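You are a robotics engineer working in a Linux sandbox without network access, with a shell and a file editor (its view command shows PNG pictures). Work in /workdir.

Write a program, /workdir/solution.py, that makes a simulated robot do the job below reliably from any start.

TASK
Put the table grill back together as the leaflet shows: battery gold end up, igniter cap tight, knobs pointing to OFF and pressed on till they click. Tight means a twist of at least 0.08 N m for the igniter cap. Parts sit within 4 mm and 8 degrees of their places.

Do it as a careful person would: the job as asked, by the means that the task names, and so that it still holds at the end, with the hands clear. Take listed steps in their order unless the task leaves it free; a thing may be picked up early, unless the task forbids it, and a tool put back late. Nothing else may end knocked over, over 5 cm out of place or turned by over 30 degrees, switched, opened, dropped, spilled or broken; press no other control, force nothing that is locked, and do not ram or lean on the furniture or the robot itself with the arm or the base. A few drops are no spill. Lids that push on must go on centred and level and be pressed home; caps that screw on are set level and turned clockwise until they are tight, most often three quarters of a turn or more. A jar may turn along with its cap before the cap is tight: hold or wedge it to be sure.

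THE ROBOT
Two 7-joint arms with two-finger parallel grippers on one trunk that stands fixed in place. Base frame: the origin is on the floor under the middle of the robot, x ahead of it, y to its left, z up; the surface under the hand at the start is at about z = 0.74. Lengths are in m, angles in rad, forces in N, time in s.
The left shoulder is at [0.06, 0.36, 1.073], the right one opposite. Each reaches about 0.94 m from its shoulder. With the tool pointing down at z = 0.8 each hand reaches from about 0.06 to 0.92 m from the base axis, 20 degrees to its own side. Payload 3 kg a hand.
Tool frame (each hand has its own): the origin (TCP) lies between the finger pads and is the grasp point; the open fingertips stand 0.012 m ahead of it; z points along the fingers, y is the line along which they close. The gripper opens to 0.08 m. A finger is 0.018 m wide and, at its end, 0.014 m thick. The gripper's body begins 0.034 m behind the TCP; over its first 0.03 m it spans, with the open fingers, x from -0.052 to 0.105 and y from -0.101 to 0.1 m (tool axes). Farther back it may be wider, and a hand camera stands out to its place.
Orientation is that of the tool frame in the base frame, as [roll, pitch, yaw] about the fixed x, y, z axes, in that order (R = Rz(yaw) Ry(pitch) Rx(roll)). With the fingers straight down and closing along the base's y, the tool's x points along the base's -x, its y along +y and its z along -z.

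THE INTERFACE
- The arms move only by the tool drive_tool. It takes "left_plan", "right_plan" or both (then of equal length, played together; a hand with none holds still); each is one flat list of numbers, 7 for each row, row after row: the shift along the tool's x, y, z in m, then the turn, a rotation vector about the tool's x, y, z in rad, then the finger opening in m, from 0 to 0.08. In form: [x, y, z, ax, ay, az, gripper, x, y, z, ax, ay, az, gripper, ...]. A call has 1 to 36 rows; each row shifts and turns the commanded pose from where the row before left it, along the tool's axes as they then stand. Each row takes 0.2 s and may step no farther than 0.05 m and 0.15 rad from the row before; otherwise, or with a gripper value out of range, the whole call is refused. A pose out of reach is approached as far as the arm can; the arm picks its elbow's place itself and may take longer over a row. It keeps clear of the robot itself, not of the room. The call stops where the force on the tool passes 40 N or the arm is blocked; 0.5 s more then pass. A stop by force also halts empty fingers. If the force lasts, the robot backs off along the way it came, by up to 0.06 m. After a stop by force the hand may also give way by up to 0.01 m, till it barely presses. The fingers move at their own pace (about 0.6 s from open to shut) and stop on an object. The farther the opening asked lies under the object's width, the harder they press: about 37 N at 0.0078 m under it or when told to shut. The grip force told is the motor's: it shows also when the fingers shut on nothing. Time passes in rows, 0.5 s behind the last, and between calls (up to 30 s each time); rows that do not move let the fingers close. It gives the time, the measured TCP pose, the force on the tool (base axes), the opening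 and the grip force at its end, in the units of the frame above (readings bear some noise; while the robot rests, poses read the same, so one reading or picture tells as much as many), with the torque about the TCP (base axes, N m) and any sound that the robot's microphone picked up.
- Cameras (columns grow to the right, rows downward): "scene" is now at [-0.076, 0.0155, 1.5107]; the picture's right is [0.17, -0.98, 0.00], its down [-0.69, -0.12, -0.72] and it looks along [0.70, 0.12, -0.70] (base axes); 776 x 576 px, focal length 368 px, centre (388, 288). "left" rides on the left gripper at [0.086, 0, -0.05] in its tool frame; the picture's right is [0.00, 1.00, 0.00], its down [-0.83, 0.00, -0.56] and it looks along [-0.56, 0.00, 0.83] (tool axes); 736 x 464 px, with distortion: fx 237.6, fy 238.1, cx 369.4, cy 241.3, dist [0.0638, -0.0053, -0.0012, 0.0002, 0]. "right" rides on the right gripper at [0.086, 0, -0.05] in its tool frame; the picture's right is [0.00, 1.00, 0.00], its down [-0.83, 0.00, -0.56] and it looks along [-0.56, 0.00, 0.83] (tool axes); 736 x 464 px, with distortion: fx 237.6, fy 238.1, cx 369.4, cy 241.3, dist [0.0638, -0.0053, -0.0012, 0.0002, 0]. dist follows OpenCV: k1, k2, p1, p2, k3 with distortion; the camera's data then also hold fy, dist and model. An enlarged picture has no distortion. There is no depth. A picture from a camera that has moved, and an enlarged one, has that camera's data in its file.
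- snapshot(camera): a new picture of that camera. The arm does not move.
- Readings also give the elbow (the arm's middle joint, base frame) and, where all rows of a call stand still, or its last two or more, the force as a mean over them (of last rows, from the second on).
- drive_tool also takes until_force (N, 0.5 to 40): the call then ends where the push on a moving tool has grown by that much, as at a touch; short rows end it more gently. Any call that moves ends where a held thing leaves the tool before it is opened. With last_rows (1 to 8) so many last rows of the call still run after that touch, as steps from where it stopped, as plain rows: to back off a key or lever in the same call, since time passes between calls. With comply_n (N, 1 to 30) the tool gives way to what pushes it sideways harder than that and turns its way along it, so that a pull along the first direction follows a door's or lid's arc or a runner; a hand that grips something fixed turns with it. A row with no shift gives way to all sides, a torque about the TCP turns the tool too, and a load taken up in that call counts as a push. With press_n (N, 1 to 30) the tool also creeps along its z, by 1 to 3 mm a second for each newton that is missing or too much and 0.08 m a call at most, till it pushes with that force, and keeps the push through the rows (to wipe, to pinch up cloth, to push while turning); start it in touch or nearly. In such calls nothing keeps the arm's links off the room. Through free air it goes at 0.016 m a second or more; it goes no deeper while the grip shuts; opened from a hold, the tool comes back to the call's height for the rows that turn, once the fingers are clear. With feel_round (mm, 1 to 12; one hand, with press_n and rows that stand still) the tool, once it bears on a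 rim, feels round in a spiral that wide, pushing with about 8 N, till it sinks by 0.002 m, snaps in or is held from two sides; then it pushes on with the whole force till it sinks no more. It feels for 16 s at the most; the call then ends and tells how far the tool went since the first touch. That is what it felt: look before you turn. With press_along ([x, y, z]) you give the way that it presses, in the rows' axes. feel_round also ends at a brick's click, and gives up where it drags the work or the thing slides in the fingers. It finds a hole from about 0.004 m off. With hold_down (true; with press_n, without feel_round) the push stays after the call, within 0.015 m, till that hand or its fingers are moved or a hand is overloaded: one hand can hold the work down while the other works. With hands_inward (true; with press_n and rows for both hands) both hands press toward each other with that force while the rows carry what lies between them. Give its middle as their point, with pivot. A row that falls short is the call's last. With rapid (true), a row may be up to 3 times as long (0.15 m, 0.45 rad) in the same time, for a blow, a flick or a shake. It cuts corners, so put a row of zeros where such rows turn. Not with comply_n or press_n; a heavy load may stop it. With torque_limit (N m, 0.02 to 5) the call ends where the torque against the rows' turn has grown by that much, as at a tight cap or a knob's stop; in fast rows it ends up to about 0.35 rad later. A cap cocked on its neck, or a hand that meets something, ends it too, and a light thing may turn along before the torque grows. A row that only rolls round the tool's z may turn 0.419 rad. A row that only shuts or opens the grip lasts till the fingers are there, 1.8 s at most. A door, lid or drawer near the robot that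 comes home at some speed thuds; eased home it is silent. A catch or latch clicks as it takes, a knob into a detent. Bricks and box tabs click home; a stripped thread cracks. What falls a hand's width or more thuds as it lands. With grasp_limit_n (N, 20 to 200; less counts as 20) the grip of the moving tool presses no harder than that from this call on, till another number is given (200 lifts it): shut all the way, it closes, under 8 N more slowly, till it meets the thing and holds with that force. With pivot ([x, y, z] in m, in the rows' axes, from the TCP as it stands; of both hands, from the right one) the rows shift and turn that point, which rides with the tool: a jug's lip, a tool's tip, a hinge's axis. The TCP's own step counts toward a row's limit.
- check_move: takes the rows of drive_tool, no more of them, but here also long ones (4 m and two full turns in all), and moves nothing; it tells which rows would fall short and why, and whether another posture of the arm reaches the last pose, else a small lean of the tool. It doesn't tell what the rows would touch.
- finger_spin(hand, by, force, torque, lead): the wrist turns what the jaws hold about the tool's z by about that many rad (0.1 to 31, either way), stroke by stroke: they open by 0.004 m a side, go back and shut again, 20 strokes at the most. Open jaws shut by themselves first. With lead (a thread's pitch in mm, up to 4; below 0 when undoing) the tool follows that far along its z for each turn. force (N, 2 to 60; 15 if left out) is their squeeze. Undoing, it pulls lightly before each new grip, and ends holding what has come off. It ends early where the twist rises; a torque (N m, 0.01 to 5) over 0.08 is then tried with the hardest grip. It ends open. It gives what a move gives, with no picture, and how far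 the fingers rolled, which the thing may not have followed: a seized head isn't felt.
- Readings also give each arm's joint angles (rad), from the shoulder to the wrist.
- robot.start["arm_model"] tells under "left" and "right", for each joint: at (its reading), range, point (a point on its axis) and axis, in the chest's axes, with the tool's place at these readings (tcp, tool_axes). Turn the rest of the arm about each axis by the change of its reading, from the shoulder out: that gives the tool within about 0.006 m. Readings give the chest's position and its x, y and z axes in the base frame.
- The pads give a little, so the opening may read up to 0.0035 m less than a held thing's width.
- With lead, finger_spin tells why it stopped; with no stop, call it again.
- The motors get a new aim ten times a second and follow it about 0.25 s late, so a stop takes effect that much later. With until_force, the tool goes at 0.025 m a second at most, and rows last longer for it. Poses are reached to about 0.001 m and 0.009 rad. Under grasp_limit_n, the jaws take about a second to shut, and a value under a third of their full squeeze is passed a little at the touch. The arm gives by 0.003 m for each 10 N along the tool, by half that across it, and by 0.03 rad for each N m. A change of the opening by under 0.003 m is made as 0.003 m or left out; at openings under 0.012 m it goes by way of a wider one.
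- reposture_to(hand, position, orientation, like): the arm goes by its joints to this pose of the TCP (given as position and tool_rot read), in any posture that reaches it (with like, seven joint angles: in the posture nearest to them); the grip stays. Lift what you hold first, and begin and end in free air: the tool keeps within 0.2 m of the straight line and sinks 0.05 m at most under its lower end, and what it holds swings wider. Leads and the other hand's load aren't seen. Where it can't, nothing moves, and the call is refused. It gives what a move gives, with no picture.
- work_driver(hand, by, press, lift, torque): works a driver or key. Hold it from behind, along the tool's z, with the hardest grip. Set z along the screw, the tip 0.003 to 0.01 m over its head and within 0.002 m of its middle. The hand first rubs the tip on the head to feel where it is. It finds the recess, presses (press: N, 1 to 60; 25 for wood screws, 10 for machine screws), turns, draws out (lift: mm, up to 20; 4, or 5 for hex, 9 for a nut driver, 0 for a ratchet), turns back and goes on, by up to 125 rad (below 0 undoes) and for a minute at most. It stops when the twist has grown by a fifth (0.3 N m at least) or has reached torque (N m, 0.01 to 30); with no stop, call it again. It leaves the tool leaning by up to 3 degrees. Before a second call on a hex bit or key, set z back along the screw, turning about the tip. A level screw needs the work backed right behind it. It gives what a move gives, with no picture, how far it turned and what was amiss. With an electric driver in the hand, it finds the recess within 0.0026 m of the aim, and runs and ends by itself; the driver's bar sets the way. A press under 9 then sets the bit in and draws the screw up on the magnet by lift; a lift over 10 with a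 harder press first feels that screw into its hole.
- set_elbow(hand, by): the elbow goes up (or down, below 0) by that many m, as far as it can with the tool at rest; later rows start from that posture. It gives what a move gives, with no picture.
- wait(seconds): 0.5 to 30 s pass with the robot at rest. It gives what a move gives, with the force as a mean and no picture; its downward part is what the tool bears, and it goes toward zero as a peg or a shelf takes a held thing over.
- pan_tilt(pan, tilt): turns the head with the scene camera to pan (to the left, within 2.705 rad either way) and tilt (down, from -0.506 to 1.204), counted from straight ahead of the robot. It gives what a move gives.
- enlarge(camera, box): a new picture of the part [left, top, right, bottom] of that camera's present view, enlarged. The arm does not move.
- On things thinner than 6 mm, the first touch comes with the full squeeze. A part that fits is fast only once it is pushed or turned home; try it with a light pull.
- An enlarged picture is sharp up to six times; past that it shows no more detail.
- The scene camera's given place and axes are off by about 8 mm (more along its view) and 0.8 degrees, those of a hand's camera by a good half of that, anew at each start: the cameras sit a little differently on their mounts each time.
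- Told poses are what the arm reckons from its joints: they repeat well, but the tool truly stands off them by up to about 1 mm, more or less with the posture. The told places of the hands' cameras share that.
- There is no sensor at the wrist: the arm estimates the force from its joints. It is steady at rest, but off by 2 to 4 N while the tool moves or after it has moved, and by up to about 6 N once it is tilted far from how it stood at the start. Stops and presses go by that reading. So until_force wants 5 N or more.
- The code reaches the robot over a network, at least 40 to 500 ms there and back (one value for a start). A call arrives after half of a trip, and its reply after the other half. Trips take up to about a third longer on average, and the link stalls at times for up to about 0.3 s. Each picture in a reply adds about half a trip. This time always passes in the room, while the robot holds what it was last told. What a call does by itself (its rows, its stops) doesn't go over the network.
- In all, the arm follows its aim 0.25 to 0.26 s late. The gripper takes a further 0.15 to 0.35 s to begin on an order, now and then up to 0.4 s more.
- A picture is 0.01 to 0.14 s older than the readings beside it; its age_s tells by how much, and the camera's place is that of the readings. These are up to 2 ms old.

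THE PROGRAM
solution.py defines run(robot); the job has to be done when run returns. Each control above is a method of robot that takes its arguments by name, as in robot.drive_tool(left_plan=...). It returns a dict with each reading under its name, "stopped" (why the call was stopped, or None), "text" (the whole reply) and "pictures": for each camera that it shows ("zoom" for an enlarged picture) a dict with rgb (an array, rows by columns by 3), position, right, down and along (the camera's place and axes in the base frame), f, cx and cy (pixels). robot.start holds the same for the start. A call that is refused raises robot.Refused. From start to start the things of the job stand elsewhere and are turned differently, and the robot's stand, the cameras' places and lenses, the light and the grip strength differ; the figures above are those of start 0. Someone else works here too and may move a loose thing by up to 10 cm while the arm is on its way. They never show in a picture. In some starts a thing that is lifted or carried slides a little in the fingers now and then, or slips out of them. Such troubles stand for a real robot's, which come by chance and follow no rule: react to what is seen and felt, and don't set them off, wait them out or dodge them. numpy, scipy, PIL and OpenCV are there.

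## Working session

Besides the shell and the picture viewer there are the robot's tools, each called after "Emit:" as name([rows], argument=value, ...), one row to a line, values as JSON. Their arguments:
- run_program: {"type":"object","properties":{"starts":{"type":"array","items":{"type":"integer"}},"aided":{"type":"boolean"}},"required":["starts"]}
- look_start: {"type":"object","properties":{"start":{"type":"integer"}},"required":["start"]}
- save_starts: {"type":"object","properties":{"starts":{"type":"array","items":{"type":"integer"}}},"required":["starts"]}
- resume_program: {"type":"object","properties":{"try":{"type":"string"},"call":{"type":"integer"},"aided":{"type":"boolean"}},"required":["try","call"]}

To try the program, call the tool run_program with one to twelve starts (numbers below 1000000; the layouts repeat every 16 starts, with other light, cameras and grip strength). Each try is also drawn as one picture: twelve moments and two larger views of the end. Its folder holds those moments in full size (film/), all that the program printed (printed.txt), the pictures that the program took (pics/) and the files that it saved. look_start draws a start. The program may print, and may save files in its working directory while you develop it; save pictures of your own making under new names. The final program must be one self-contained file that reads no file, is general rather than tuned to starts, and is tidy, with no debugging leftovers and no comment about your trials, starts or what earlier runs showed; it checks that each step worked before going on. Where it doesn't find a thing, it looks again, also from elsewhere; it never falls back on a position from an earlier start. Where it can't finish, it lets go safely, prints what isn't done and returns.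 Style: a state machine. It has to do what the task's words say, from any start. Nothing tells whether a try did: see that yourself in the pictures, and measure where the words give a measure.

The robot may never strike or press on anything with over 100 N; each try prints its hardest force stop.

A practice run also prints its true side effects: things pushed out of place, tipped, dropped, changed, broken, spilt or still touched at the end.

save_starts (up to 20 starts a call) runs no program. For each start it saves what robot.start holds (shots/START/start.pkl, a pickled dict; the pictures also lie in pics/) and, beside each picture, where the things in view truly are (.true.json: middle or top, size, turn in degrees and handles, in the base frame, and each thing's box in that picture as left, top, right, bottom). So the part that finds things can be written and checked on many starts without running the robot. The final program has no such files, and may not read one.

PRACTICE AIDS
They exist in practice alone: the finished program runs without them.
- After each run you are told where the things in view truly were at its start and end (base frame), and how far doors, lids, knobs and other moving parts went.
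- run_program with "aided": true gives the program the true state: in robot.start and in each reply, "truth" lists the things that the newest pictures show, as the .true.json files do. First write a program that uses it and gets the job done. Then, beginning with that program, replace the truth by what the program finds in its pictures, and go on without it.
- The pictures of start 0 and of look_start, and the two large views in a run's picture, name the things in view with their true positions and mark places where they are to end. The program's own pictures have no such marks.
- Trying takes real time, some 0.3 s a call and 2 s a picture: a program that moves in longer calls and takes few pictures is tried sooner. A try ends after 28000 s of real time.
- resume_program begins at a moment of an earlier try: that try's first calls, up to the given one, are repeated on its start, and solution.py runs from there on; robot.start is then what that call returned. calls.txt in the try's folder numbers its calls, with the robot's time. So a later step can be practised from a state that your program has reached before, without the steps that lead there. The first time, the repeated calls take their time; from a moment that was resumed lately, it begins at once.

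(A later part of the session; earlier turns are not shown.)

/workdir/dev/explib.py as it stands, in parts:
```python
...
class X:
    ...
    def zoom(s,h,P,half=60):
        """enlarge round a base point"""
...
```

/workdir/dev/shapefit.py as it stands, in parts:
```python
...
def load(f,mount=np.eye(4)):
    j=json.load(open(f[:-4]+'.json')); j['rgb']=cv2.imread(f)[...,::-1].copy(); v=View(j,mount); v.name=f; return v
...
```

Emit:
run_program(starts=[64,65,66,67,68,69,70,71,72,73,74,75], aided=false)

```text
start 64: the program ran to its end; ended at 1130 s after 530 calls; force stops 0; side effects: none; picture: runs/030_start64/film.png
truly, at the start (base frame, m): table grill middle [0.749, 0.182, 0.788], turned -85.0 degrees; grease cup middle [0.914, -0.156, 0.751], turned -71.0 degrees; burner tube middle [0.611, 0.482, 0.75], turned -87.0 degrees; briquette tray middle [0.814, 0.496, 0.746], turned -74.0 degrees; cooking grate middle [0.627, 0.375, 0.757], turned -95.0 degrees; ceramic briquette middle [0.601, -0.051, 0.752], turned -91.0 degrees; ceramic briquette middle [0.576, 0.077, 0.752], turned -79.0 degrees; ceramic briquette middle [0.738, 0.001, 0.752], turned -84.0 degrees; ceramic briquette middle [0.812, -0.026, 0.752], turned -52.0 degrees; burner tube middle [0.627, 0.536, 0.75], turned -86.0 degrees; briquette tray middle [0.73, 0.622, 0.746], turned -64.0 degrees; cooking grate middle [0.857, 0.379, 0.757], turned -85.0 degrees; ceramic briquette middle [0.671, -0.016, 0.752], turned -91.0 degrees; ceramic briquette middle [0.682, -0.113, 0.752], turned -83.0 degrees; ceramic briquette middle [0.751, -0.09, 0.752], turned -76.0 degrees; ceramic briquette middle [0.809, -0.123, 0.752], turned -91.0 degrees
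truly, at the end (base frame, m): table grill middle [0.749, 0.182, 0.788], turned -85.0 degrees; grease cup middle [0.787, 0.185, 0.779], turned 95.0 degrees; burner tube middle [0.782, 0.242, 0.781], turned -85.0 degrees; briquette tray middle [0.791, 0.129, 0.801], turned -85.0 degrees; cooking grate middle [0.791, 0.128, 0.845], turned -85.0 degrees; ceramic briquette middle [0.848, 0.134, 0.811], turned -85.0 degrees; ceramic briquette middle [0.84, 0.246, 0.811], turned -87.0 degrees; ceramic briquette middle [0.801, 0.243, 0.811], turned -85.0 degrees; ceramic briquette middle [0.772, 0.127, 0.811], turned -85.0 degrees; burner tube middle [0.79, 0.129, 0.781], turned -85.0 degrees; briquette tray middle [0.782, 0.242, 0.801], turned -85.0 degrees; cooking grate middle [0.78, 0.242, 0.845], turned 95.0 degrees; ceramic briquette middle [0.762, 0.24, 0.811], turned -85.0 degrees; ceramic briquette middle [0.81, 0.13, 0.811], turned -85.0 degrees; ceramic briquette middle [0.724, 0.237, 0.811], turned 95.0 degrees; ceramic briquette middle [0.734, 0.125, 0.811], turned -85.0 degrees
The grill is put together.

start 65: the program ran to its end; ended at 1241 s after 574 calls; force stops 2, the hardest at 40 N; side effects: none; picture: runs/030_start65/film.png
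truly, at the start (base frame, m): table grill middle [0.738, 0.197, 0.788], turned -93.0 degrees; grease cup middle [0.814, -0.166, 0.751], turned -83.0 degrees; burner tube middle [0.598, 0.492, 0.75], turned -87.0 degrees; briquette tray middle [0.828, 0.533, 0.746], turned -78.0 degrees; cooking grate middle [0.61, 0.404, 0.757], turned -81.0 degrees; ceramic briquette middle [0.592, -0.024, 0.752], turned -98.0 degrees; ceramic briquette middle [0.683, -0.018, 0.752], turned -96.0 degrees; ceramic briquette middle [0.749, 0.003, 0.752], turned -81.0 degrees; ceramic briquette middle [0.807, 0.028, 0.752], turned -59.0 degrees; burner tube middle [0.684, 0.605, 0.75], turned -100.0 degrees; briquette tray middle [0.861, 0.638, 0.746], turned -80.0 degrees; cooking grate middle [0.824, 0.416, 0.757], turned -82.0 degrees; ceramic briquette middle [0.599, -0.094, 0.752], turned -65.0 degrees; ceramic briquette middle [0.655, -0.092, 0.752], turned -82.0 degrees; ceramic briquette middle [0.716, -0.08, 0.752], turned -108.0 degrees; ceramic briquette middle [0.85, -0.081, 0.752], turned -66.0 degrees
truly, at the end (base frame, m): table grill middle [0.737, 0.197, 0.788], turned -93.0 degrees; grease cup middle [0.775, 0.195, 0.779], turned -93.0 degrees; burner tube middle [0.778, 0.252, 0.781], turned -93.0 degrees; briquette tray middle [0.778, 0.251, 0.801], turned -93.0 degrees; cooking grate middle [0.773, 0.138, 0.845], turned -93.0 degrees; ceramic briquette middle [0.835, 0.249, 0.811], turned -93.0 degrees; ceramic briquette middle [0.752, 0.14, 0.811], turned -93.0 degrees; ceramic briquette middle [0.758, 0.252, 0.811], turned -93.0 degrees; ceramic briquette middle [0.796, 0.25, 0.811], turned 88.0 degrees; burner tube middle [0.772, 0.138, 0.781], turned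 -93.0 degrees; briquette tray middle [0.772, 0.138, 0.801], turned -93.0 degrees; cooking grate middle [0.778, 0.251, 0.845], turned 88.0 degrees; ceramic briquette middle [0.714, 0.141, 0.811], turned 87.0 degrees; ceramic briquette middle [0.791, 0.138, 0.811], turned -93.0 degrees; ceramic briquette middle [0.829, 0.136, 0.811], turned -93.0 degrees; ceramic briquette middle [0.719, 0.254, 0.811], turned 88.0 degrees
The grill is put together.

start 66: the program ran to its end; ended at 1431 s after 592 calls; force stops 0; side effects: none; picture: runs/030_start66/film.png
truly, at the start (base frame, m): table grill middle [0.766, 0.048, 0.788], turned -109.0 degrees; grease cup middle [0.854, -0.342, 0.751], turned -87.0 degrees; burner tube middle [0.738, 0.383, 0.75], turned -101.0 degrees; briquette tray middle [0.922, 0.371, 0.746], turned -93.0 degrees; cooking grate middle [0.707, 0.293, 0.757], turned -95.0 degrees; ceramic briquette middle [0.598, -0.117, 0.752], turned -95.0 degrees; ceramic briquette middle [0.699, -0.134, 0.752], turned -101.0 degrees; ceramic briquette middle [0.778, -0.151, 0.752], turned -91.0 degrees; ceramic briquette middle [0.829, -0.161, 0.752], turned -98.0 degrees; burner tube middle [0.739, 0.444, 0.75], turned -92.0 degrees; briquette tray middle [0.814, 0.537, 0.746], turned -66.0 degrees; cooking grate middle [0.93, 0.252, 0.757], turned -92.0 degrees; ceramic briquette middle [0.624, -0.192, 0.752], turned -76.0 degrees; ceramic briquette middle [0.692, -0.223, 0.752], turned -98.0 degrees; ceramic briquette middle [0.762, -0.207, 0.752], turned -94.0 degrees; ceramic briquette middle [0.862, -0.242, 0.752], turned -60.0 degrees
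truly, at the end (base frame, m): table grill middle [0.767, 0.048, 0.788], turned -109.0 degrees; grease cup middle [0.802, 0.036, 0.779], turned -109.0 degrees; burner tube middle [0.821, 0.09, 0.781], turned -109.0 degrees; briquette tray middle [0.819, 0.089, 0.801], turned -109.0 degrees; cooking grate middle [0.82, 0.09, 0.845], turned 71.0 degrees; ceramic briquette middle [0.767, -0.012, 0.811], turned 72.0 degrees; ceramic briquette middle [0.729, 0.0, 0.811], turned -108.0 degrees; ceramic briquette middle [0.8, 0.096, 0.811], turned 72.0 degrees; ceramic briquette middle [0.764, 0.109, 0.811], turned 71.0 degrees; burner tube middle [0.784, -0.017, 0.781], turned -109.0 degrees; briquette tray middle [0.784, -0.018, 0.801], turned -108.0 degrees; cooking grate middle [0.785, -0.018, 0.845], turned -109.0 degrees; ceramic briquette middle [0.874, 0.071, 0.811], turned -109.0 degrees; ceramic briquette middle [0.803, -0.023, 0.811], turned 72.0 degrees; ceramic briquette middle [0.837, 0.084, 0.811], turned -109.0 degrees; ceramic briquette middle [0.838, -0.035, 0.811], turned -108.0 degrees
grasp: the briquette is not between the fingers
The grill is put together.

start 67: the program ran to its end; ended at 1484 s after 582 calls; force stops 0; side effects: none; picture: runs/030_start67/film.png
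truly, at the start (base frame, m): table grill middle [0.743, 0.15, 0.788], turned -82.0 degrees; grease cup middle [0.897, -0.217, 0.751], turned -91.0 degrees; burner tube middle [0.645, 0.463, 0.75], turned -87.0 degrees; briquette tray middle [0.822, 0.48, 0.746], turned -86.0 degrees; cooking grate middle [0.635, 0.369, 0.757], turned -92.0 degrees; ceramic briquette middle [0.593, -0.034, 0.752], turned -98.0 degrees; ceramic briquette middle [0.693, -0.041, 0.752], turned -82.0 degrees; ceramic briquette middle [0.752, -0.033, 0.752], turned -60.0 degrees; ceramic briquette middle [0.825, -0.022, 0.752], turned -100.0 degrees; burner tube middle [0.619, 0.518, 0.75], turned -89.0 degrees; briquette tray middle [0.715, 0.609, 0.746], turned -60.0 degrees; cooking grate middle [0.869, 0.372, 0.757], turned -88.0 degrees; ceramic briquette middle [0.623, -0.141, 0.752], turned -98.0 degrees; ceramic briquette middle [0.685, -0.142, 0.752], turned -95.0 degrees; ceramic briquette middle [0.748, -0.101, 0.752], turned -92.0 degrees; ceramic briquette middle [0.829, -0.105, 0.752], turned -96.0 degrees
truly, at the end (base frame, m): table grill middle [0.743, 0.15, 0.788], turned -82.0 degrees; grease cup middle [0.781, 0.156, 0.779], turned -81.0 degrees; burner tube middle [0.789, 0.1, 0.781], turned -81.0 degrees; briquette tray middle [0.773, 0.211, 0.801], turned -81.0 degrees; cooking grate middle [0.79, 0.099, 0.845], turned -82.0 degrees; ceramic briquette middle [0.807, 0.102, 0.811], turned -82.0 degrees; ceramic briquette middle [0.771, 0.097, 0.811], turned -81.0 degrees; ceramic briquette middle [0.753, 0.208, 0.811], turned -81.0 degrees; ceramic briquette middle [0.791, 0.214, 0.811], turned 99.0 degrees; burner tube middle [0.773, 0.212, 0.781], turned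 -81.0 degrees; briquette tray middle [0.789, 0.099, 0.801], turned -82.0 degrees; cooking grate middle [0.773, 0.212, 0.845], turned 98.0 degrees; ceramic briquette middle [0.845, 0.107, 0.811], turned -81.0 degrees; ceramic briquette middle [0.829, 0.221, 0.811], turned 98.0 degrees; ceramic briquette middle [0.715, 0.202, 0.811], turned -82.0 degrees; ceramic briquette middle [0.732, 0.09, 0.811], turned -82.0 degrees
The grill is put together.

start 68: the program ran to its end; ended at 1225 s after 557 calls; force stops 0; side effects: none; picture: runs/030_start68/film.png
truly, at the start (base frame, m): table grill middle [0.746, 0.041, 0.788], turned -101.0 degrees; grease cup middle [0.758, -0.332, 0.751], turned -105.0 degrees; burner tube middle [0.688, 0.355, 0.75], turned -84.0 degrees; briquette tray middle [0.927, 0.349, 0.746], turned -102.0 degrees; cooking grate middle [0.676, 0.252, 0.757], turned -97.0 degrees; ceramic briquette middle [0.606, -0.119, 0.752], turned -111.0 degrees; ceramic briquette middle [0.677, -0.134, 0.752], turned -83.0 degrees; ceramic briquette middle [0.742, -0.143, 0.752], turned -98.0 degrees; ceramic briquette middle [0.807, -0.171, 0.752], turned -94.0 degrees; burner tube middle [0.712, 0.424, 0.75], turned -95.0 degrees; briquette tray middle [0.818, 0.495, 0.746], turned -120.0 degrees; cooking grate middle [0.914, 0.232, 0.757], turned -92.0 degrees; ceramic briquette middle [0.6, -0.183, 0.752], turned -112.0 degrees; ceramic briquette middle [0.66, -0.214, 0.752], turned -83.0 degrees; ceramic briquette middle [0.72, -0.213, 0.752], turned -100.0 degrees; ceramic briquette middle [0.828, -0.259, 0.752], turned -115.0 degrees
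truly, at the end (base frame, m): table grill middle [0.746, 0.041, 0.788], turned -101.0 degrees; grease cup middle [0.784, 0.034, 0.779], turned -101.0 degrees; burner tube middle [0.794, 0.09, 0.781], turned -101.0 degrees; briquette tray middle [0.771, -0.021, 0.801], turned -101.0 degrees; cooking grate middle [0.772, -0.021, 0.845], turned -101.0 degrees; ceramic briquette middle [0.753, -0.018, 0.811], turned -101.0 degrees; ceramic briquette middle [0.714, -0.01, 0.811], turned 79.0 degrees; ceramic briquette middle [0.773, 0.093, 0.811], turned -101.0 degrees; burner tube middle [0.773, -0.022, 0.781], turned -101.0 degrees; briquette tray middle [0.793, 0.09, 0.801], turned -101.0 degrees; cooking grate middle [0.795, 0.09, 0.845], turned 79.0 degrees; ceramic briquette middle [0.811, 0.086, 0.811], turned -101.0 degrees; ceramic briquette middle [0.851, 0.078, 0.811], turned -102.0 degrees; ceramic briquette middle [0.791, -0.025, 0.811], turned 79.0 degrees; ceramic briquette middle [0.827, -0.032, 0.811], turned -101.0 degrees; gas knob middle [0.676, 0.132, 0.816], turned -101.0 degrees
grasp: something is in the way beside the tray
The grill is put together.

start 69: the program ran to its end; ended at 1194 s after 547 calls; force stops 0; side effects: none; picture: runs/030_start69/film.png
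truly, at the start (base frame, m): table grill middle [0.713, 0.092, 0.788], turned -92.0 degrees; grease cup middle [0.837, -0.267, 0.751], turned -84.0 degrees; burner tube middle [0.684, 0.41, 0.75], turned -79.0 degrees; briquette tray middle [0.913, 0.429, 0.746], turned -97.0 degrees; cooking grate middle [0.667, 0.305, 0.757], turned -98.0 degrees; ceramic briquette middle [0.633, -0.063, 0.752], turned -93.0 degrees; ceramic briquette middle [0.696, -0.068, 0.752], turned -83.0 degrees; ceramic briquette middle [0.751, -0.098, 0.752], turned -97.0 degrees; ceramic briquette middle [0.827, -0.073, 0.752], turned -63.0 degrees; burner tube middle [0.739, 0.483, 0.75], turned -100.0 degrees; briquette tray middle [0.793, 0.564, 0.746], turned -106.0 degrees; cooking grate middle [0.887, 0.315, 0.757], turned -97.0 degrees; ceramic briquette middle [0.613, -0.172, 0.752], turned -71.0 degrees; ceramic briquette middle [0.686, -0.149, 0.752], turned -104.0 degrees; ceramic briquette middle [0.745, -0.165, 0.752], turned -91.0 degrees; ceramic briquette middle [0.827, -0.173, 0.752], turned -103.0 degrees
truly, at the end (base frame, m): table grill middle [0.713, 0.092, 0.788], turned -92.0 degrees; grease cup middle [0.751, 0.09, 0.779], turned -92.0 degrees; burner tube middle [0.749, 0.035, 0.781], turned -92.0 degrees; briquette tray middle [0.752, 0.147, 0.801], turned -92.0 degrees; cooking grate middle [0.749, 0.033, 0.845], turned -92.0 degrees; ceramic briquette middle [0.729, 0.034, 0.811], turned -92.0 degrees; ceramic briquette middle [0.732, 0.148, 0.811], turned 88.0 degrees; ceramic briquette middle [0.694, 0.15, 0.811], turned -92.0 degrees; ceramic briquette middle [0.771, 0.147, 0.811], turned 89.0 degrees; burner tube middle [0.753, 0.147, 0.781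], turned -92.0 degrees; briquette tray middle [0.748, 0.034, 0.801], turned -92.0 degrees; cooking grate middle [0.752, 0.147, 0.845], turned 88.0 degrees; ceramic briquette middle [0.81, 0.146, 0.811], turned 89.0 degrees; ceramic briquette middle [0.805, 0.032, 0.811], turned -91.0 degrees; ceramic briquette middle [0.692, 0.035, 0.811], turned 89.0 degrees; ceramic briquette middle [0.768, 0.034, 0.811], turned -92.0 degrees
grasp: the tray is not between the fingers
check_spot: the briquette is not where it was let go
The grill is put together.

start 70: the program ran to its end; ended at 1465 s after 641 calls; force stops 0; side effects: none; picture: runs/030_start70/film.png
truly, at the start (base frame, m): table grill middle [0.787, -0.01, 0.788], turned -90.0 degrees; grease cup middle [0.867, -0.298, 0.751], turned -77.0 degrees; burner tube middle [0.709, 0.356, 0.75], turned -94.0 degrees; briquette tray middle [0.907, 0.348, 0.746], turned -90.0 degrees; cooking grate middle [0.701, 0.213, 0.757], turned -96.0 degrees; ceramic briquette middle [0.659, -0.174, 0.752], turned -95.0 degrees; ceramic briquette middle [0.618, -0.088, 0.752], turned -85.0 degrees; ceramic briquette middle [0.779, -0.175, 0.752], turned -80.0 degrees; ceramic briquette middle [0.897, -0.191, 0.752], turned -56.0 degrees; burner tube middle [0.719, 0.408, 0.75], turned -89.0 degrees; briquette tray middle [0.803, 0.475, 0.746], turned -104.0 degrees; cooking grate middle [0.911, 0.233, 0.757], turned -92.0 degrees; ceramic briquette middle [0.609, -0.258, 0.752], turned -84.0 degrees; ceramic briquette middle [0.676, -0.238, 0.752], turned -98.0 degrees; ceramic briquette middle [0.835, -0.196, 0.752], turned -90.0 degrees; ceramic briquette middle [0.761, -0.254, 0.752],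 turned -102.0 degrees
truly, at the end (base frame, m): table grill middle [0.787, -0.01, 0.788], turned -90.0 degrees; grease cup middle [0.825, -0.01, 0.779], turned -90.0 degrees; burner tube middle [0.824, -0.066, 0.781], turned -90.0 degrees; briquette tray middle [0.825, -0.066, 0.801], turned -90.0 degrees; cooking grate middle [0.825, 0.047, 0.845], turned 90.0 degrees; ceramic briquette middle [0.844, 0.047, 0.811], turned -90.0 degrees; ceramic briquette middle [0.884, 0.047, 0.811], turned -91.0 degrees; ceramic briquette middle [0.805, -0.065, 0.811], turned 90.0 degrees; ceramic briquette middle [0.767, 0.047, 0.811], turned -90.0 degrees; burner tube middle [0.826, 0.047, 0.781], turned -90.0 degrees; briquette tray middle [0.825, 0.047, 0.801], turned -90.0 degrees; cooking grate middle [0.826, -0.067, 0.845], turned -90.0 degrees; ceramic briquette middle [0.883, -0.066, 0.811], turned 90.0 degrees; ceramic briquette middle [0.845, -0.066, 0.811], turned 90.0 degrees; ceramic briquette middle [0.805, 0.048, 0.811], turned -90.0 degrees; igniter battery middle [0.701, -0.01, 0.799], turned -84.0 degrees
The grease cup is not in its seat yet.
approach: the burner is no longer where it was
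aim: the tray cannot be put in as it is held now
The grate is not in its seat yet.
The grill is put together.

start 71: the program ran to its end; ended at 1233 s after 561 calls; force stops 1, the hardest at 40 N; side effects: none; picture: runs/030_start71/film.png
truly, at the start (base frame, m): table grill middle [0.709, 0.08, 0.788], turned -86.0 degrees; grease cup middle [0.805, -0.286, 0.751], turned -99.0 degrees; burner tube middle [0.671, 0.412, 0.75], turned -85.0 degrees; briquette tray middle [0.855, 0.411, 0.746], turned -91.0 degrees; cooking grate middle [0.656, 0.302, 0.757], turned -94.0 degrees; ceramic briquette middle [0.617, -0.102, 0.752], turned -77.0 degrees; ceramic briquette middle [0.675, -0.116, 0.752], turned -85.0 degrees; ceramic briquette middle [0.758, -0.091, 0.752], turned -97.0 degrees; ceramic briquette middle [0.849, -0.127, 0.752], turned -102.0 degrees; burner tube middle [0.685, 0.505, 0.75], turned -61.0 degrees; briquette tray middle [0.912, 0.518, 0.746], turned -97.0 degrees; cooking grate middle [0.856, 0.3, 0.757], turned -93.0 degrees; ceramic briquette middle [0.606, -0.164, 0.752], turned -80.0 degrees; ceramic briquette middle [0.682, -0.197, 0.752], turned -73.0 degrees; ceramic briquette middle [0.757, -0.156, 0.752], turned -86.0 degrees; ceramic briquette middle [0.846, -0.208, 0.752], turned -76.0 degrees
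truly, at the end (base frame, m): table grill middle [0.709, 0.08, 0.788], turned -86.0 degrees; grease cup middle [0.747, 0.082, 0.779], turned -86.0 degrees; burner tube middle [0.744, 0.139, 0.781], turned -86.0 degrees; briquette tray middle [0.751, 0.026, 0.801], turned 94.0 degrees; cooking grate middle [0.75, 0.026, 0.845], turned -86.0 degrees; ceramic briquette middle [0.723, 0.137, 0.811], turned -86.0 degrees; ceramic briquette middle [0.731, 0.025, 0.811], turned 93.0 degrees; ceramic briquette middle [0.761, 0.139, 0.811], turned 94.0 degrees; burner tube middle [0.75, 0.026, 0.781], turned -86.0 degrees; briquette tray middle [0.742, 0.138, 0.801], turned -86.0 degrees; cooking grate middle [0.745, 0.139, 0.845], turned 94.0 degrees; ceramic briquette middle [0.799, 0.142, 0.811], turned -87.0 degrees; ceramic briquette middle [0.77, 0.027, 0.811], turned -86.0 degrees; ceramic briquette middle [0.694, 0.022, 0.811], turned 93.0 degrees; ceramic briquette middle [0.808, 0.029, 0.811], turned -87.0 degrees; igniter battery middle [0.624, 0.075, 0.799], turned -110.0 degrees
grasp: the grease cup has not come along
The grill is put together.

start 72: the program ran to its end; ended at 1434 s after 589 calls; force stops 0; side effects: none; picture: runs/030_start72/film.png
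truly, at the start (base frame, m): table grill middle [0.726, 0.081, 0.788], turned -88.0 degrees; grease cup middle [0.834, -0.205, 0.751], turned -95.0 degrees; burner tube middle [0.638, 0.438, 0.75], turned -92.0 degrees; briquette tray middle [0.856, 0.452, 0.746], turned -97.0 degrees; cooking grate middle [0.636, 0.332, 0.757], turned -89.0 degrees; ceramic briquette middle [0.602, -0.097, 0.752], turned -95.0 degrees; ceramic briquette middle [0.683, -0.085, 0.752], turned -76.0 degrees; ceramic briquette middle [0.768, -0.074, 0.752], turned -93.0 degrees; ceramic briquette middle [0.853, -0.076, 0.752], turned -105.0 degrees; burner tube middle [0.671, 0.511, 0.75], turned -99.0 degrees; briquette tray middle [0.862, 0.567, 0.746], turned -104.0 degrees; cooking grate middle [0.85, 0.33, 0.757], turned -99.0 degrees; ceramic briquette middle [0.596, -0.158, 0.752], turned -101.0 degrees; ceramic briquette middle [0.655, -0.165, 0.752], turned -72.0 degrees; ceramic briquette middle [0.757, -0.141, 0.752], turned -78.0 degrees; ceramic briquette middle [0.835, -0.141, 0.752], turned -79.0 degrees
truly, at the end (base frame, m): table grill middle [0.726, 0.081, 0.788], turned -88.0 degrees; grease cup middle [0.763, 0.083, 0.779], turned -88.0 degrees; burner tube middle [0.76, 0.139, 0.781], turned -88.0 degrees; briquette tray middle [0.766, 0.026, 0.801], turned -88.0 degrees; cooking grate middle [0.766, 0.025, 0.845], turned -87.0 degrees; ceramic briquette middle [0.701, 0.135, 0.811], turned -88.0 degrees; ceramic briquette middle [0.74, 0.137, 0.811], turned 92.0 degrees; ceramic briquette middle [0.746, 0.025, 0.811], turned -88.0 degrees; ceramic briquette middle [0.779, 0.139, 0.811], turned 93.0 degrees; burner tube middle [0.765, 0.026, 0.781],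 turned -88.0 degrees; briquette tray middle [0.76, 0.138, 0.801], turned -88.0 degrees; cooking grate middle [0.76, 0.139, 0.845], turned 93.0 degrees; ceramic briquette middle [0.817, 0.141, 0.811], turned -87.0 degrees; ceramic briquette middle [0.824, 0.029, 0.811], turned -87.0 degrees; ceramic briquette middle [0.707, 0.024, 0.811], turned 93.0 degrees; ceramic briquette middle [0.784, 0.027, 0.811], turned -88.0 degrees
carry: the briquette has not arrived
The grill is put together.

start 73: the program ran to its end; ended at 1430 s after 624 calls; force stops 0; side effects: none; picture: runs/030_start73/film.png
truly, at the start (base frame, m): table grill middle [0.705, 0.201, 0.788], turned -87.0 degrees; grease cup middle [0.849, -0.147, 0.751], turned -93.0 degrees; burner tube middle [0.612, 0.508, 0.75], turned -79.0 degrees; briquette tray middle [0.794, 0.528, 0.746], turned -84.0 degrees; cooking grate middle [0.636, 0.413, 0.757], turned -83.0 degrees; ceramic briquette middle [0.622, 0.026, 0.752], turned -101.0 degrees; ceramic briquette middle [0.682, 0.011, 0.752], turned -75.0 degrees; ceramic briquette middle [0.763, 0.008, 0.752], turned -107.0 degrees; ceramic briquette middle [0.854, 0.026, 0.752], turned -111.0 degrees; burner tube middle [0.616, 0.559, 0.75], turned -85.0 degrees; briquette tray middle [0.706, 0.65, 0.746], turned -106.0 degrees; cooking grate middle [0.828, 0.42, 0.757], turned -82.0 degrees; ceramic briquette middle [0.621, -0.043, 0.752], turned -93.0 degrees; ceramic briquette middle [0.707, -0.08, 0.752], turned -79.0 degrees; ceramic briquette middle [0.763, -0.056, 0.752], turned -78.0 degrees; ceramic briquette middle [0.862, -0.053, 0.752], turned -94.0 degrees
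truly, at the end (base frame, m): table grill middle [0.705, 0.201, 0.788], turned -87.0 degrees; grease cup middle [0.743, 0.204, 0.779], turned -87.0 degrees; burner tube middle [0.74, 0.26, 0.781], turned -87.0 degrees; briquette tray middle [0.746, 0.147, 0.801], turned -86.0 degrees; cooking grate middle [0.74, 0.26, 0.845], turned 93.0 degrees; ceramic briquette middle [0.765, 0.149, 0.811], turned -86.0 degrees; ceramic briquette middle [0.727, 0.146, 0.811], turned -86.0 degrees; ceramic briquette middle [0.796, 0.264, 0.811], turned -86.0 degrees; ceramic briquette middle [0.72, 0.26, 0.811], turned -86.0 degrees; burner tube middle [0.746, 0.148, 0.781], turned -87.0 degrees; briquette tray middle [0.74, 0.261, 0.801], turned -86.0 degrees; cooking grate middle [0.747, 0.148, 0.845], turned -87.0 degrees; ceramic briquette middle [0.689, 0.144, 0.811], turned 94.0 degrees; ceramic briquette middle [0.804, 0.151, 0.811], turned -83.0 degrees; ceramic briquette middle [0.681, 0.258, 0.811], turned 95.0 degrees; ceramic briquette middle [0.759, 0.262, 0.811], turned 94.0 degrees
carry: the briquette has not arrived
check_spot: the briquette is not where it was let go
The grill is put together.

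start 74: the program ran to its end; ended at 1827 s after 839 calls; force stops 0; side effects: tg grate1 on the floor; picture: runs/030_start74/film.png
truly, at the start (base frame, m): table grill middle [0.74, 0.19, 0.788], turned -89.0 degrees; grease cup middle [0.821, -0.154, 0.751], turned -98.0 degrees; burner tube middle [0.58, 0.506, 0.75], turned -89.0 degrees; briquette tray middle [0.791, 0.554, 0.746], turned -86.0 degrees; cooking grate middle [0.625, 0.388, 0.757], turned -83.0 degrees; ceramic briquette middle [0.587, 0.011, 0.752], turned -107.0 degrees; ceramic briquette middle [0.662, -0.007, 0.752], turned -55.0 degrees; ceramic briquette middle [0.753, 0.01, 0.752], turned -103.0 degrees; ceramic briquette middle [0.866, 0.025, 0.752], turned -77.0 degrees; burner tube middle [0.577, 0.578, 0.75], turned -76.0 degrees; briquette tray middle [0.668, 0.689, 0.746], turned -104.0 degrees; cooking grate middle [0.838, 0.435, 0.757], turned -71.0 degrees; ceramic briquette middle [0.603, -0.073, 0.752], turned -95.0 degrees; ceramic briquette middle [0.66, -0.079, 0.752], turned -90.0 degrees; ceramic briquette middle [0.751, -0.077, 0.752], turned -76.0 degrees; ceramic briquette middle [0.817, -0.066, 0.752], turned -75.0 degrees
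truly, at the end (base frame, m): table grill middle [0.74, 0.19, 0.788], turned -89.0 degrees; grease cup middle [0.777, 0.191, 0.779], turned 91.0 degrees; burner tube middle [0.776, 0.247, 0.781], turned -88.0 degrees; briquette tray middle [0.775, 0.248, 0.801], turned -88.0 degrees; cooking grate middle [0.314, 0.412, 0.017], turned -175.0 degrees; ceramic briquette middle [0.717, 0.246, 0.811], turned 92.0 degrees; ceramic briquette middle [0.721, 0.133, 0.811], turned 91.0 degrees; ceramic briquette middle [0.756, 0.247, 0.811], turned -88.0 degrees; ceramic briquette middle [0.795, 0.248, 0.811], turned 91.0 degrees; burner tube middle [0.778, 0.134, 0.781], turned -89.0 degrees; briquette tray middle [0.779, 0.135, 0.801], turned -89.0 degrees; cooking grate middle [0.78, 0.133, 0.845], turned -88.0 degrees; ceramic briquette middle [0.837, 0.136, 0.811], turned -88.0 degrees; ceramic briquette middle [0.797, 0.135, 0.811], turned -89.0 degrees; ceramic briquette middle [0.833, 0.249, 0.811], turned -88.0 degrees; ceramic briquette middle [0.76, 0.135, 0.811], turned -89.0 degrees
grasp: the grease cup is not between the fingers
grasp: the briquette has not come along
carry: the grate has not arrived
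choose: no grate is in sight
choose: no grate is in sight
choose: no grate is in sight
choose: no grate is in sight
Not fitted: grate, battery, igniter cap, knob, knob.

start 75: the program ran to its end; ended at 1409 s after 651 calls; force stops 0; side effects: none; picture: runs/030_start75/film.png
truly, at the start (base frame, m): table grill middle [0.75, 0.093, 0.788], turned -89.0 degrees; grease cup middle [0.772, -0.293, 0.751], turned -81.0 degrees; burner tube middle [0.688, 0.396, 0.75], turned -93.0 degrees; briquette tray middle [0.866, 0.413, 0.746], turned -91.0 degrees; cooking grate middle [0.672, 0.305, 0.757], turned -87.0 degrees; ceramic briquette middle [0.624, -0.072, 0.752], turned -80.0 degrees; ceramic briquette middle [0.681, -0.087, 0.752], turned -84.0 degrees; ceramic briquette middle [0.749, -0.083, 0.752], turned -104.0 degrees; ceramic briquette middle [0.845, -0.137, 0.752], turned -79.0 degrees; burner tube middle [0.68, 0.458, 0.75], turned -102.0 degrees; briquette tray middle [0.91, 0.515, 0.746], turned -117.0 degrees; cooking grate middle [0.894, 0.297, 0.757], turned -87.0 degrees; ceramic briquette middle [0.589, -0.138, 0.752], turned -56.0 degrees; ceramic briquette middle [0.657, -0.155, 0.752], turned -88.0 degrees; ceramic briquette middle [0.745, -0.154, 0.752], turned -121.0 degrees; ceramic briquette middle [0.835, -0.201, 0.752], turned -104.0 degrees
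truly, at the end (base frame, m): table grill middle [0.75, 0.093, 0.788], turned -89.0 degrees; grease cup middle [0.787, 0.094, 0.779], turned -89.0 degrees; burner tube middle [0.787, 0.151, 0.781], turned -89.0 degrees; briquette tray middle [0.789, 0.037, 0.801], turned -89.0 degrees; cooking grate middle [0.79, 0.037, 0.845], turned -89.0 degrees; ceramic briquette middle [0.766, 0.151, 0.811], turned -89.0 degrees; ceramic briquette middle [0.806, 0.151, 0.811], turned 91.0 degrees; ceramic briquette middle [0.728, 0.15, 0.811], turned -89.0 degrees; ceramic briquette middle [0.769, 0.036, 0.811], turned -90.0 degrees; burner tube middle [0.789, 0.037, 0.781], turned -89.0 degrees; briquette tray middle [0.786, 0.151, 0.801], turned -89.0 degrees; cooking grate middle [0.788, 0.151, 0.845], turned 91.0 degrees; ceramic briquette middle [0.847, 0.039, 0.811], turned -89.0 degrees; ceramic briquette middle [0.808, 0.037, 0.811], turned -90.0 degrees; ceramic briquette middle [0.843, 0.152, 0.811], turned -90.0 degrees; ceramic briquette middle [0.731, 0.036, 0.811], turned -90.0 degrees
aim: the grease cup cannot be put in as it is held now
grasp: the briquette has not come along
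carry: the briquette has not arrived
approach: the briquette is no longer where it was
carry: the briquette has not arrived
The grill is put together.
```

```bash
cd /workdir; cp solution.py /tmp/solution_030.py; ls runs/030_start74 runs/030_start74/film; head -c 1200 runs/030_start74/calls.txt; grep -n -i "thud\|left the\|slip" runs/030_start74/calls.txt | cut -c1-300 | head
```

```text
runs/030_start74:
calls.txt
film
film.png
pics
printed.txt
solution.py

runs/030_start74/film:
00_0s.png
01_53s.png
02_109s.png
03_154s.png
04_249s.png
05_392s.png
06_631s.png
07_830s.png
08_1050s.png
09_1240s.png
10_1531s.png
11_1827s.png
1 4.2 s drive_tool
2 5.7 s reposture_to
3 10.7 s drive_tool
4 12.3 s reposture_to
5 12.3 s enlarge
6 20.7 s drive_tool
7 21.8 s wait
8 21.8 s enlarge
9 23.0 s wait
10 23.1 s enlarge
11 26.8 s drive_tool
12 27.9 s wait
13 27.9 s enlarge
14 32.0 s drive_tool
15 33.1 s wait
16 33.1 s enlarge
17 38.4 s drive_tool
18 39.9 s reposture_to
19 47.1 s drive_tool
20 48.1 s wait
21 48.2 s enlarge
22 49.4 s wait
23 49.4 s enlarge
24 53.3 s drive_tool
25 54.3 s wait
26 54.4 s enlarge
27 58.5 s drive_tool
28 59.5 s wait
29 59.6 s enlarge
30 66.5 s drive_tool
31 68.1 s reposture_to
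32 68.1 s enlarge
33 68.7 s enlarge
34 69.0 s enlarge
35 71.0 s enlarge
36 76.6 s enlarge
37 77.2 s enlarge
38 80.8 s enlarge
39 83.6 s enlarge
40 91.1 s drive_tool
41 92.2 s wait
42 92.2 s enlarge
43 95.4 s drive_tool
44 98.0 s drive_tool
45 100.3 s drive_tool
46 101.7 s drive_tool
47 103.2 s wait
48 109.4 s drive_tool
49 109.4 s enlarge
50 109.8 s enlarge
51 111.7 s enlarge
52 116.7 s enlarge
53 117.2 s enlarge
54 120.6 s enlarge
55 123.2 s enlarge
56 130.3 s drive_tool
57 131.4 s wait
58 131.4 s enlarge
59 134.5 s drive_tool
60 137.2 s drive_tool
61 138.8 s drive_tool
62 140.1 s drive_tool
63 146.0 s drive_tool
64 14
```

View /workdir/runs/030_start74/film.png

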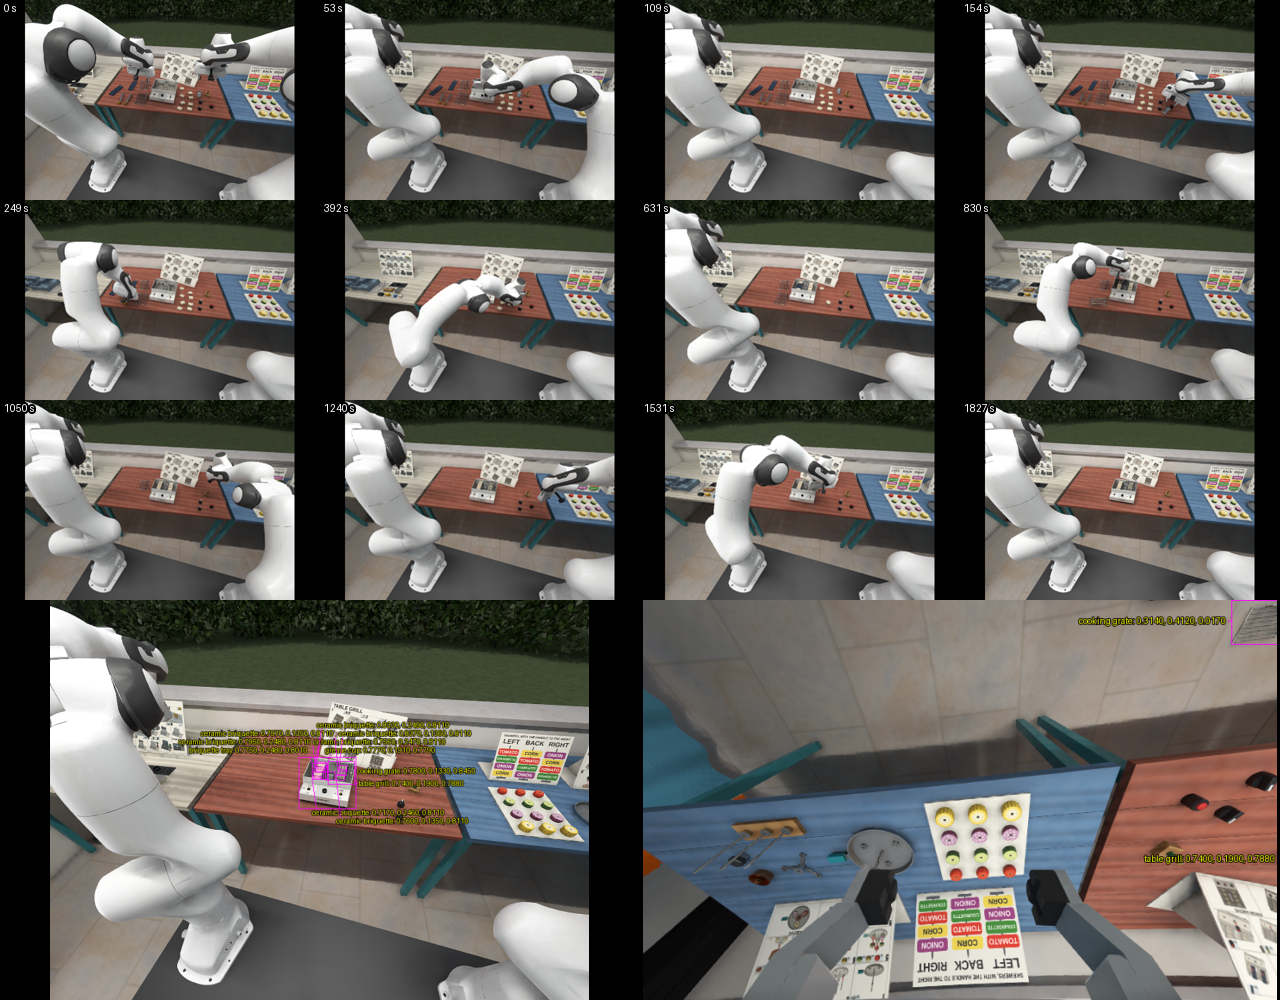

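```bash
cd /workdir && awk '$2>815 && $2<900' runs/030_start74/calls.txt | tr '\n' ';'; ls runs/030_start74/pics | wc -l; ls runs/030_start74/pics | sed -n '1,6p'; python3 - <<'E'
n=0
for l in open('/workdir/runs/030_start74/calls.txt'):
    p=l.split()
    if p[3]=='enlarge':
        n+=1
        if 815<float(p[1])<900: print(n,p[0],p[1])
E
```

```text
402 815.9 s drive_tool;403 819.8 s drive_tool;404 820.8 s wait;405 820.9 s enlarge;406 822.2 s wait;407 822.3 s enlarge;408 824.7 s drive_tool;409 826.8 s drive_tool;410 828.0 s drive_tool;411 829.5 s drive_tool;412 830.6 s wait;413 830.7 s enlarge;414 835.5 s drive_tool;415 836.5 s wait;416 836.6 s enlarge;417 842.2 s drive_tool;418 843.3 s wait;419 843.4 s enlarge;420 847.8 s drive_tool;421 848.8 s wait;422 848.9 s enlarge;423 856.5 s drive_tool;424 857.5 s wait;425 857.6 s enlarge;426 860.7 s drive_tool;427 863.3 s drive_tool;428 865.2 s drive_tool;429 866.8 s drive_tool;430 868.3 s drive_tool;431 869.8 s wait;432 872.3 s drive_tool;433 873.4 s wait;434 873.4 s enlarge;435 877.7 s drive_tool;436 880.0 s reposture_to;437 880.1 s enlarge;438 880.5 s enlarge;439 882.5 s enlarge;440 884.6 s enlarge;441 884.8 s enlarge;442 886.5 s enlarge;443 886.7 s enlarge;444 891.9 s drive_tool;445 893.0 s wait;446 893.0 s enlarge;447 899.8 s drive_tool;532
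000_left.json
000_left.png
000_right.json
000_right.png
000_scene.json
000_scene.png
108 405 820.9
109 407 822.3
110 413 830.7
111 416 836.6
112 419 843.4
113 422 848.9
114 425 857.6
115 434 873.4
116 437 880.1
117 438 880.5
118 439 882.5
119 440 884.6
120 441 884.8
121 442 886.5
122 443 886.7
123 446 893.0
```

```bash
cd /workdir && python3 - <<'E'
import glob,json,cv2,numpy as np
P=sorted(glob.glob('runs/030_start74/pics/*zoom.png'),key=lambda f:int(f.split('/')[-1].split('_')[0]))
ims=[]
for n in (114,115,116,117):
    j=json.load(open(P[n-1][:-3]+'json')); print(P[n-1],j.get('position'))
    ims.append(cv2.resize(cv2.imread(P[n-1]),(640,420)))
cv2.imwrite('pics/t.png',np.vstack([np.hstack(ims[:2]),np.hstack(ims[2:])]))
E
cat dev/hooks.py
```

```text
runs/030_start74/pics/476_zoom.png [0.5075, 0.4747, 0.88]
runs/030_start74/pics/486_zoom.png [0.546, 0.4317, 0.9601]
runs/030_start74/pics/489_zoom.png [-0.0784, 0.0225, 1.509]
runs/030_start74/pics/490_zoom.png [-0.0785, 0.0225, 1.509]


# ---- DEV hooks
import pickle, time, os, traceback, copy
np.set_printoptions(precision=1, suppress=True, linewidth=220)
_L = open("log.txt", "w"); _FITS = []; _CALLS = []; _TRUTH = {}; _STATES = []; _N = dict(pic=0, call=0)
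def note(*a): print(*a, file=_L, flush=True)
_SH = {id(k.shape): NAME(k) for k in ALL} | {id(TABLE_SHAPE): "table"}
_K = {NAME(k): k for k in ALL}
def _sn(shape): return _SH.get(id(shape)) or round(2e3 * abs(shape.solids[1].corners[:, 1]).min())
_fit = fit
def fit(views, shape, pose, spans, slack=np.zeros(6), blockers=(), pivot=None):
    p, s = _fit(views, shape, pose, spans, slack, blockers, pivot)
    if traceback.extract_stack(limit=2)[0].name != "refined":
        pv = frame(apply(pose, shape.middle)) if pivot is None else pivot
        t = twist_of(inv(pv) @ p @ inv(pose) @ pv)
        note(f"   fit{len(_FITS)} pic{'+'.join(str(v.number) for v in views)} {_sn(shape)} s={s:.2f} mm", t[:3] * 1e3, "deg", t[3:] / DEG)
        _FITS.append(dict(pic=views[-1].number, views=[(v.number, inv(v.told) @ v.pose, [(_sn(a), b) for a, b in v.blockers]) for v in views], shape=_sn(shape), guess=pose, spans=spans, slack=slack, pivot=pivot, blockers=[(_sn(a), b) for a, b in blockers], pose=p, support=s))
    return p, s
_look = Camera.look
def _look2(self, *a, **k):
    v = _look(self, *a, **k); _N["pic"] += 1; v.number = _N["pic"]; return v
Camera.look = _look2
_call = Link.call
_T0 = time.time()
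def _call2(self, control, **k):
    if time.process_time() > 1200 or _N["call"] > 1500 or time.time() - _T0 > 6000: raise RuntimeError(f"watchdog {time.process_time():.0f} {time.time() - _T0:.0f}")
    r = _call(self, control, **k); _N["call"] += 1
    if "left_position" in r: _CALLS.append((_N["call"], control, {a: b for a, b in r.items() if a not in ("pictures", "truth", "text")}))
    if control == "enlarge" and "truth" in r: _TRUTH[_N["pic"] + 1] = r["truth"]
    if control not in ("enlarge",):
        h = k.get("hand") or ("left" if "left_plan" in k else "right")
        extra = [l for l in r["text"].split("\n") if not l.startswith(("left_", "right_", "time", "chest", "head", "truth"))]
        extra = [l for l in extra if l.strip()]
        opts = {a: b for a, b in k.items() if not a.endswith("plan") and a not in ("press_along", "position", "orientation", "like")}
        if control != "wait": note(f"  c{_N['call']} t{r['time']:.0f} {h[0]} {len(k.get(h + '_plan', [])) // 7 or control} {opts or ''} z={(r[h + '_position'][2] - .74) * 1e3:.1f} w={r[h + '_gripper_width'] * 1e3:.1f} F", np.array(r[h + "_force"]), f"e{r[h + '_elbow'][2]:.2f} j3={r[h + '_joint angles'][2]:.1f}", r["stopped"] or "", " | ".join(extra)[:400])
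        elif "heard" in r["text"]: note("  wait", extra)
    return r
Link.call = _call2
_move = Hand.move
def _move2(self, *poses, **k):
    ok = _move(self, *poses, **k); e = (self.pose - poses[-1])[:3, 3] * 1e3; a = Rotation.from_matrix(self.pose[:3, :3] @ poses[-1][:3, :3].T).as_rotvec() * 1e3
    note("     err", e, a.round()); return ok
Hand.move = _move2
def _show(m):
    def d(st):
        T = st.pose @ m.grip.pose; h, r, l = Rotation.from_matrix(T[:3, :3] @ FINGERS_DOWN).as_euler("ZXY", degrees=True); return f"({T[0,3]:.3f},{T[1,3]:.3f} h{h:.0f} c{st.cost:.1f})"
    h, r, l = Rotation.from_matrix(m.grip.pose[:3, :3] @ FINGERS_DOWN).as_euler("ZXY", degrees=True)
    return f"{NAME(m.thing.kind)} {m.hand[0]} w{m.grip.width*1e3:.0f} l{-l:.0f} r{r:.0f} x{m.grip.pose[0,3]*1e3:.0f} {d(m.pick)}->{d(m.place)} up{m.place.rise*1e3:.0f} {'' if m.place.seat else 'RAKE' if m.place.raked else 'TURN' if m.place.turned else 'RELAY'}"
def _snap(job):
    b = job.bench
    return dict(call=_N["call"], pic=_N["pic"], things=[(NAME(t.kind), t.pose) for t in b.things], seats=[b.things.index(s.thing) if s.thing else None for s in b.seats], outline=b.outline,
                mounts={c.name: c.mount for c in [job.scene] + [h.camera for h in job.hands.values()]}, openings={n: h.opening for n, h in job.hands.items()})
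def _wrap(name):
    f = getattr(Assembly, name)
    @functools.wraps(f)
    def g(self):
        t0 = time.process_time(); m0 = self.move; note(f"{name.upper()} after call {_N['call']}")
        if name == "choose": _STATES.append(_snap(self))
        try: return f(self)
        except Trouble as t: note("  TROUBLE", t); raise
        finally:
            if name == "choose" and self.move is not m0: note("  MOVE", _show(self.move), f"cpu {time.process_time() - t0:.0f}")
            if name in ("check_seat", "review"): note("  HOME", LOG, "drift", self.hand.drift * 1e3); LOG.clear()
            if name in ("survey", "search"): note("  missing", [k.name for k in self.bench.missing()], [l for l in LOG if not isinstance(l, str) and l[2] > 0.8], f"cpu {time.process_time() - t0:.0f}"); LOG.clear()
    setattr(Assembly, name, g)
for _n, _f in list(vars(Assembly).items()):
    if callable(_f) and _f.__code__.co_argcount == 1 and _n not in ("run", "bumped", "park", "chart_table") and not _n.startswith("_"): _wrap(_n)
RESUME = None
PATIENCE = AFTER = None
def run(robot):
    if RESUME:
        st = dict(robot.wait(seconds=0.5)); st["pictures"] = {c: robot.snapshot(camera=c)["pictures"][c] for c in ("scene", "left", "right")}; robot.start = st
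    job = Assembly(robot)
    job.scene_log = LOG
    if PATIENCE: job.patience = PATIENCE
    if RESUME:
        s = pickle.loads(RESUME); b = job.bench; b.things = [Thing(_K[n], p) for n, p in s["things"]]; b.grill = b.things[0]; b.outline = s["outline"]; job.uncalibrated = []; _N["call"] = s["call"]
        for seat, i in zip(b.seats, s["seats"]): seat.thing = None if i is None else b.things[i]
        job.scene.mount = s["mounts"]["scene"]
        for n, h in job.hands.items(): h.camera.mount, h.opening = s["mounts"][n], s["openings"][n]
        job.find_grill = job.choose
    try:
        job.run()
        g = job.bench.grill.pose
        job.scene.look(corners_of(job.bench.grill), 0.02); job.scene.look(apply(g, [[-0.086, 0.09, 0.07], [-0.086, -0.09, 0.07], [-0.2, 0, 0]]), 0.01)
        if AFTER: AFTER(job)
    except Exception as e: traceback.print_exc(file=_L); _L.flush(); raise SystemExit(f"crash: {e!r}")
    finally:
        _STATES.append(_snap(job)); pickle.dump(dict(truth=_TRUTH, fits=_FITS, calls=_CALLS, states=_STATES), open("dev.pkl", "wb"))
```

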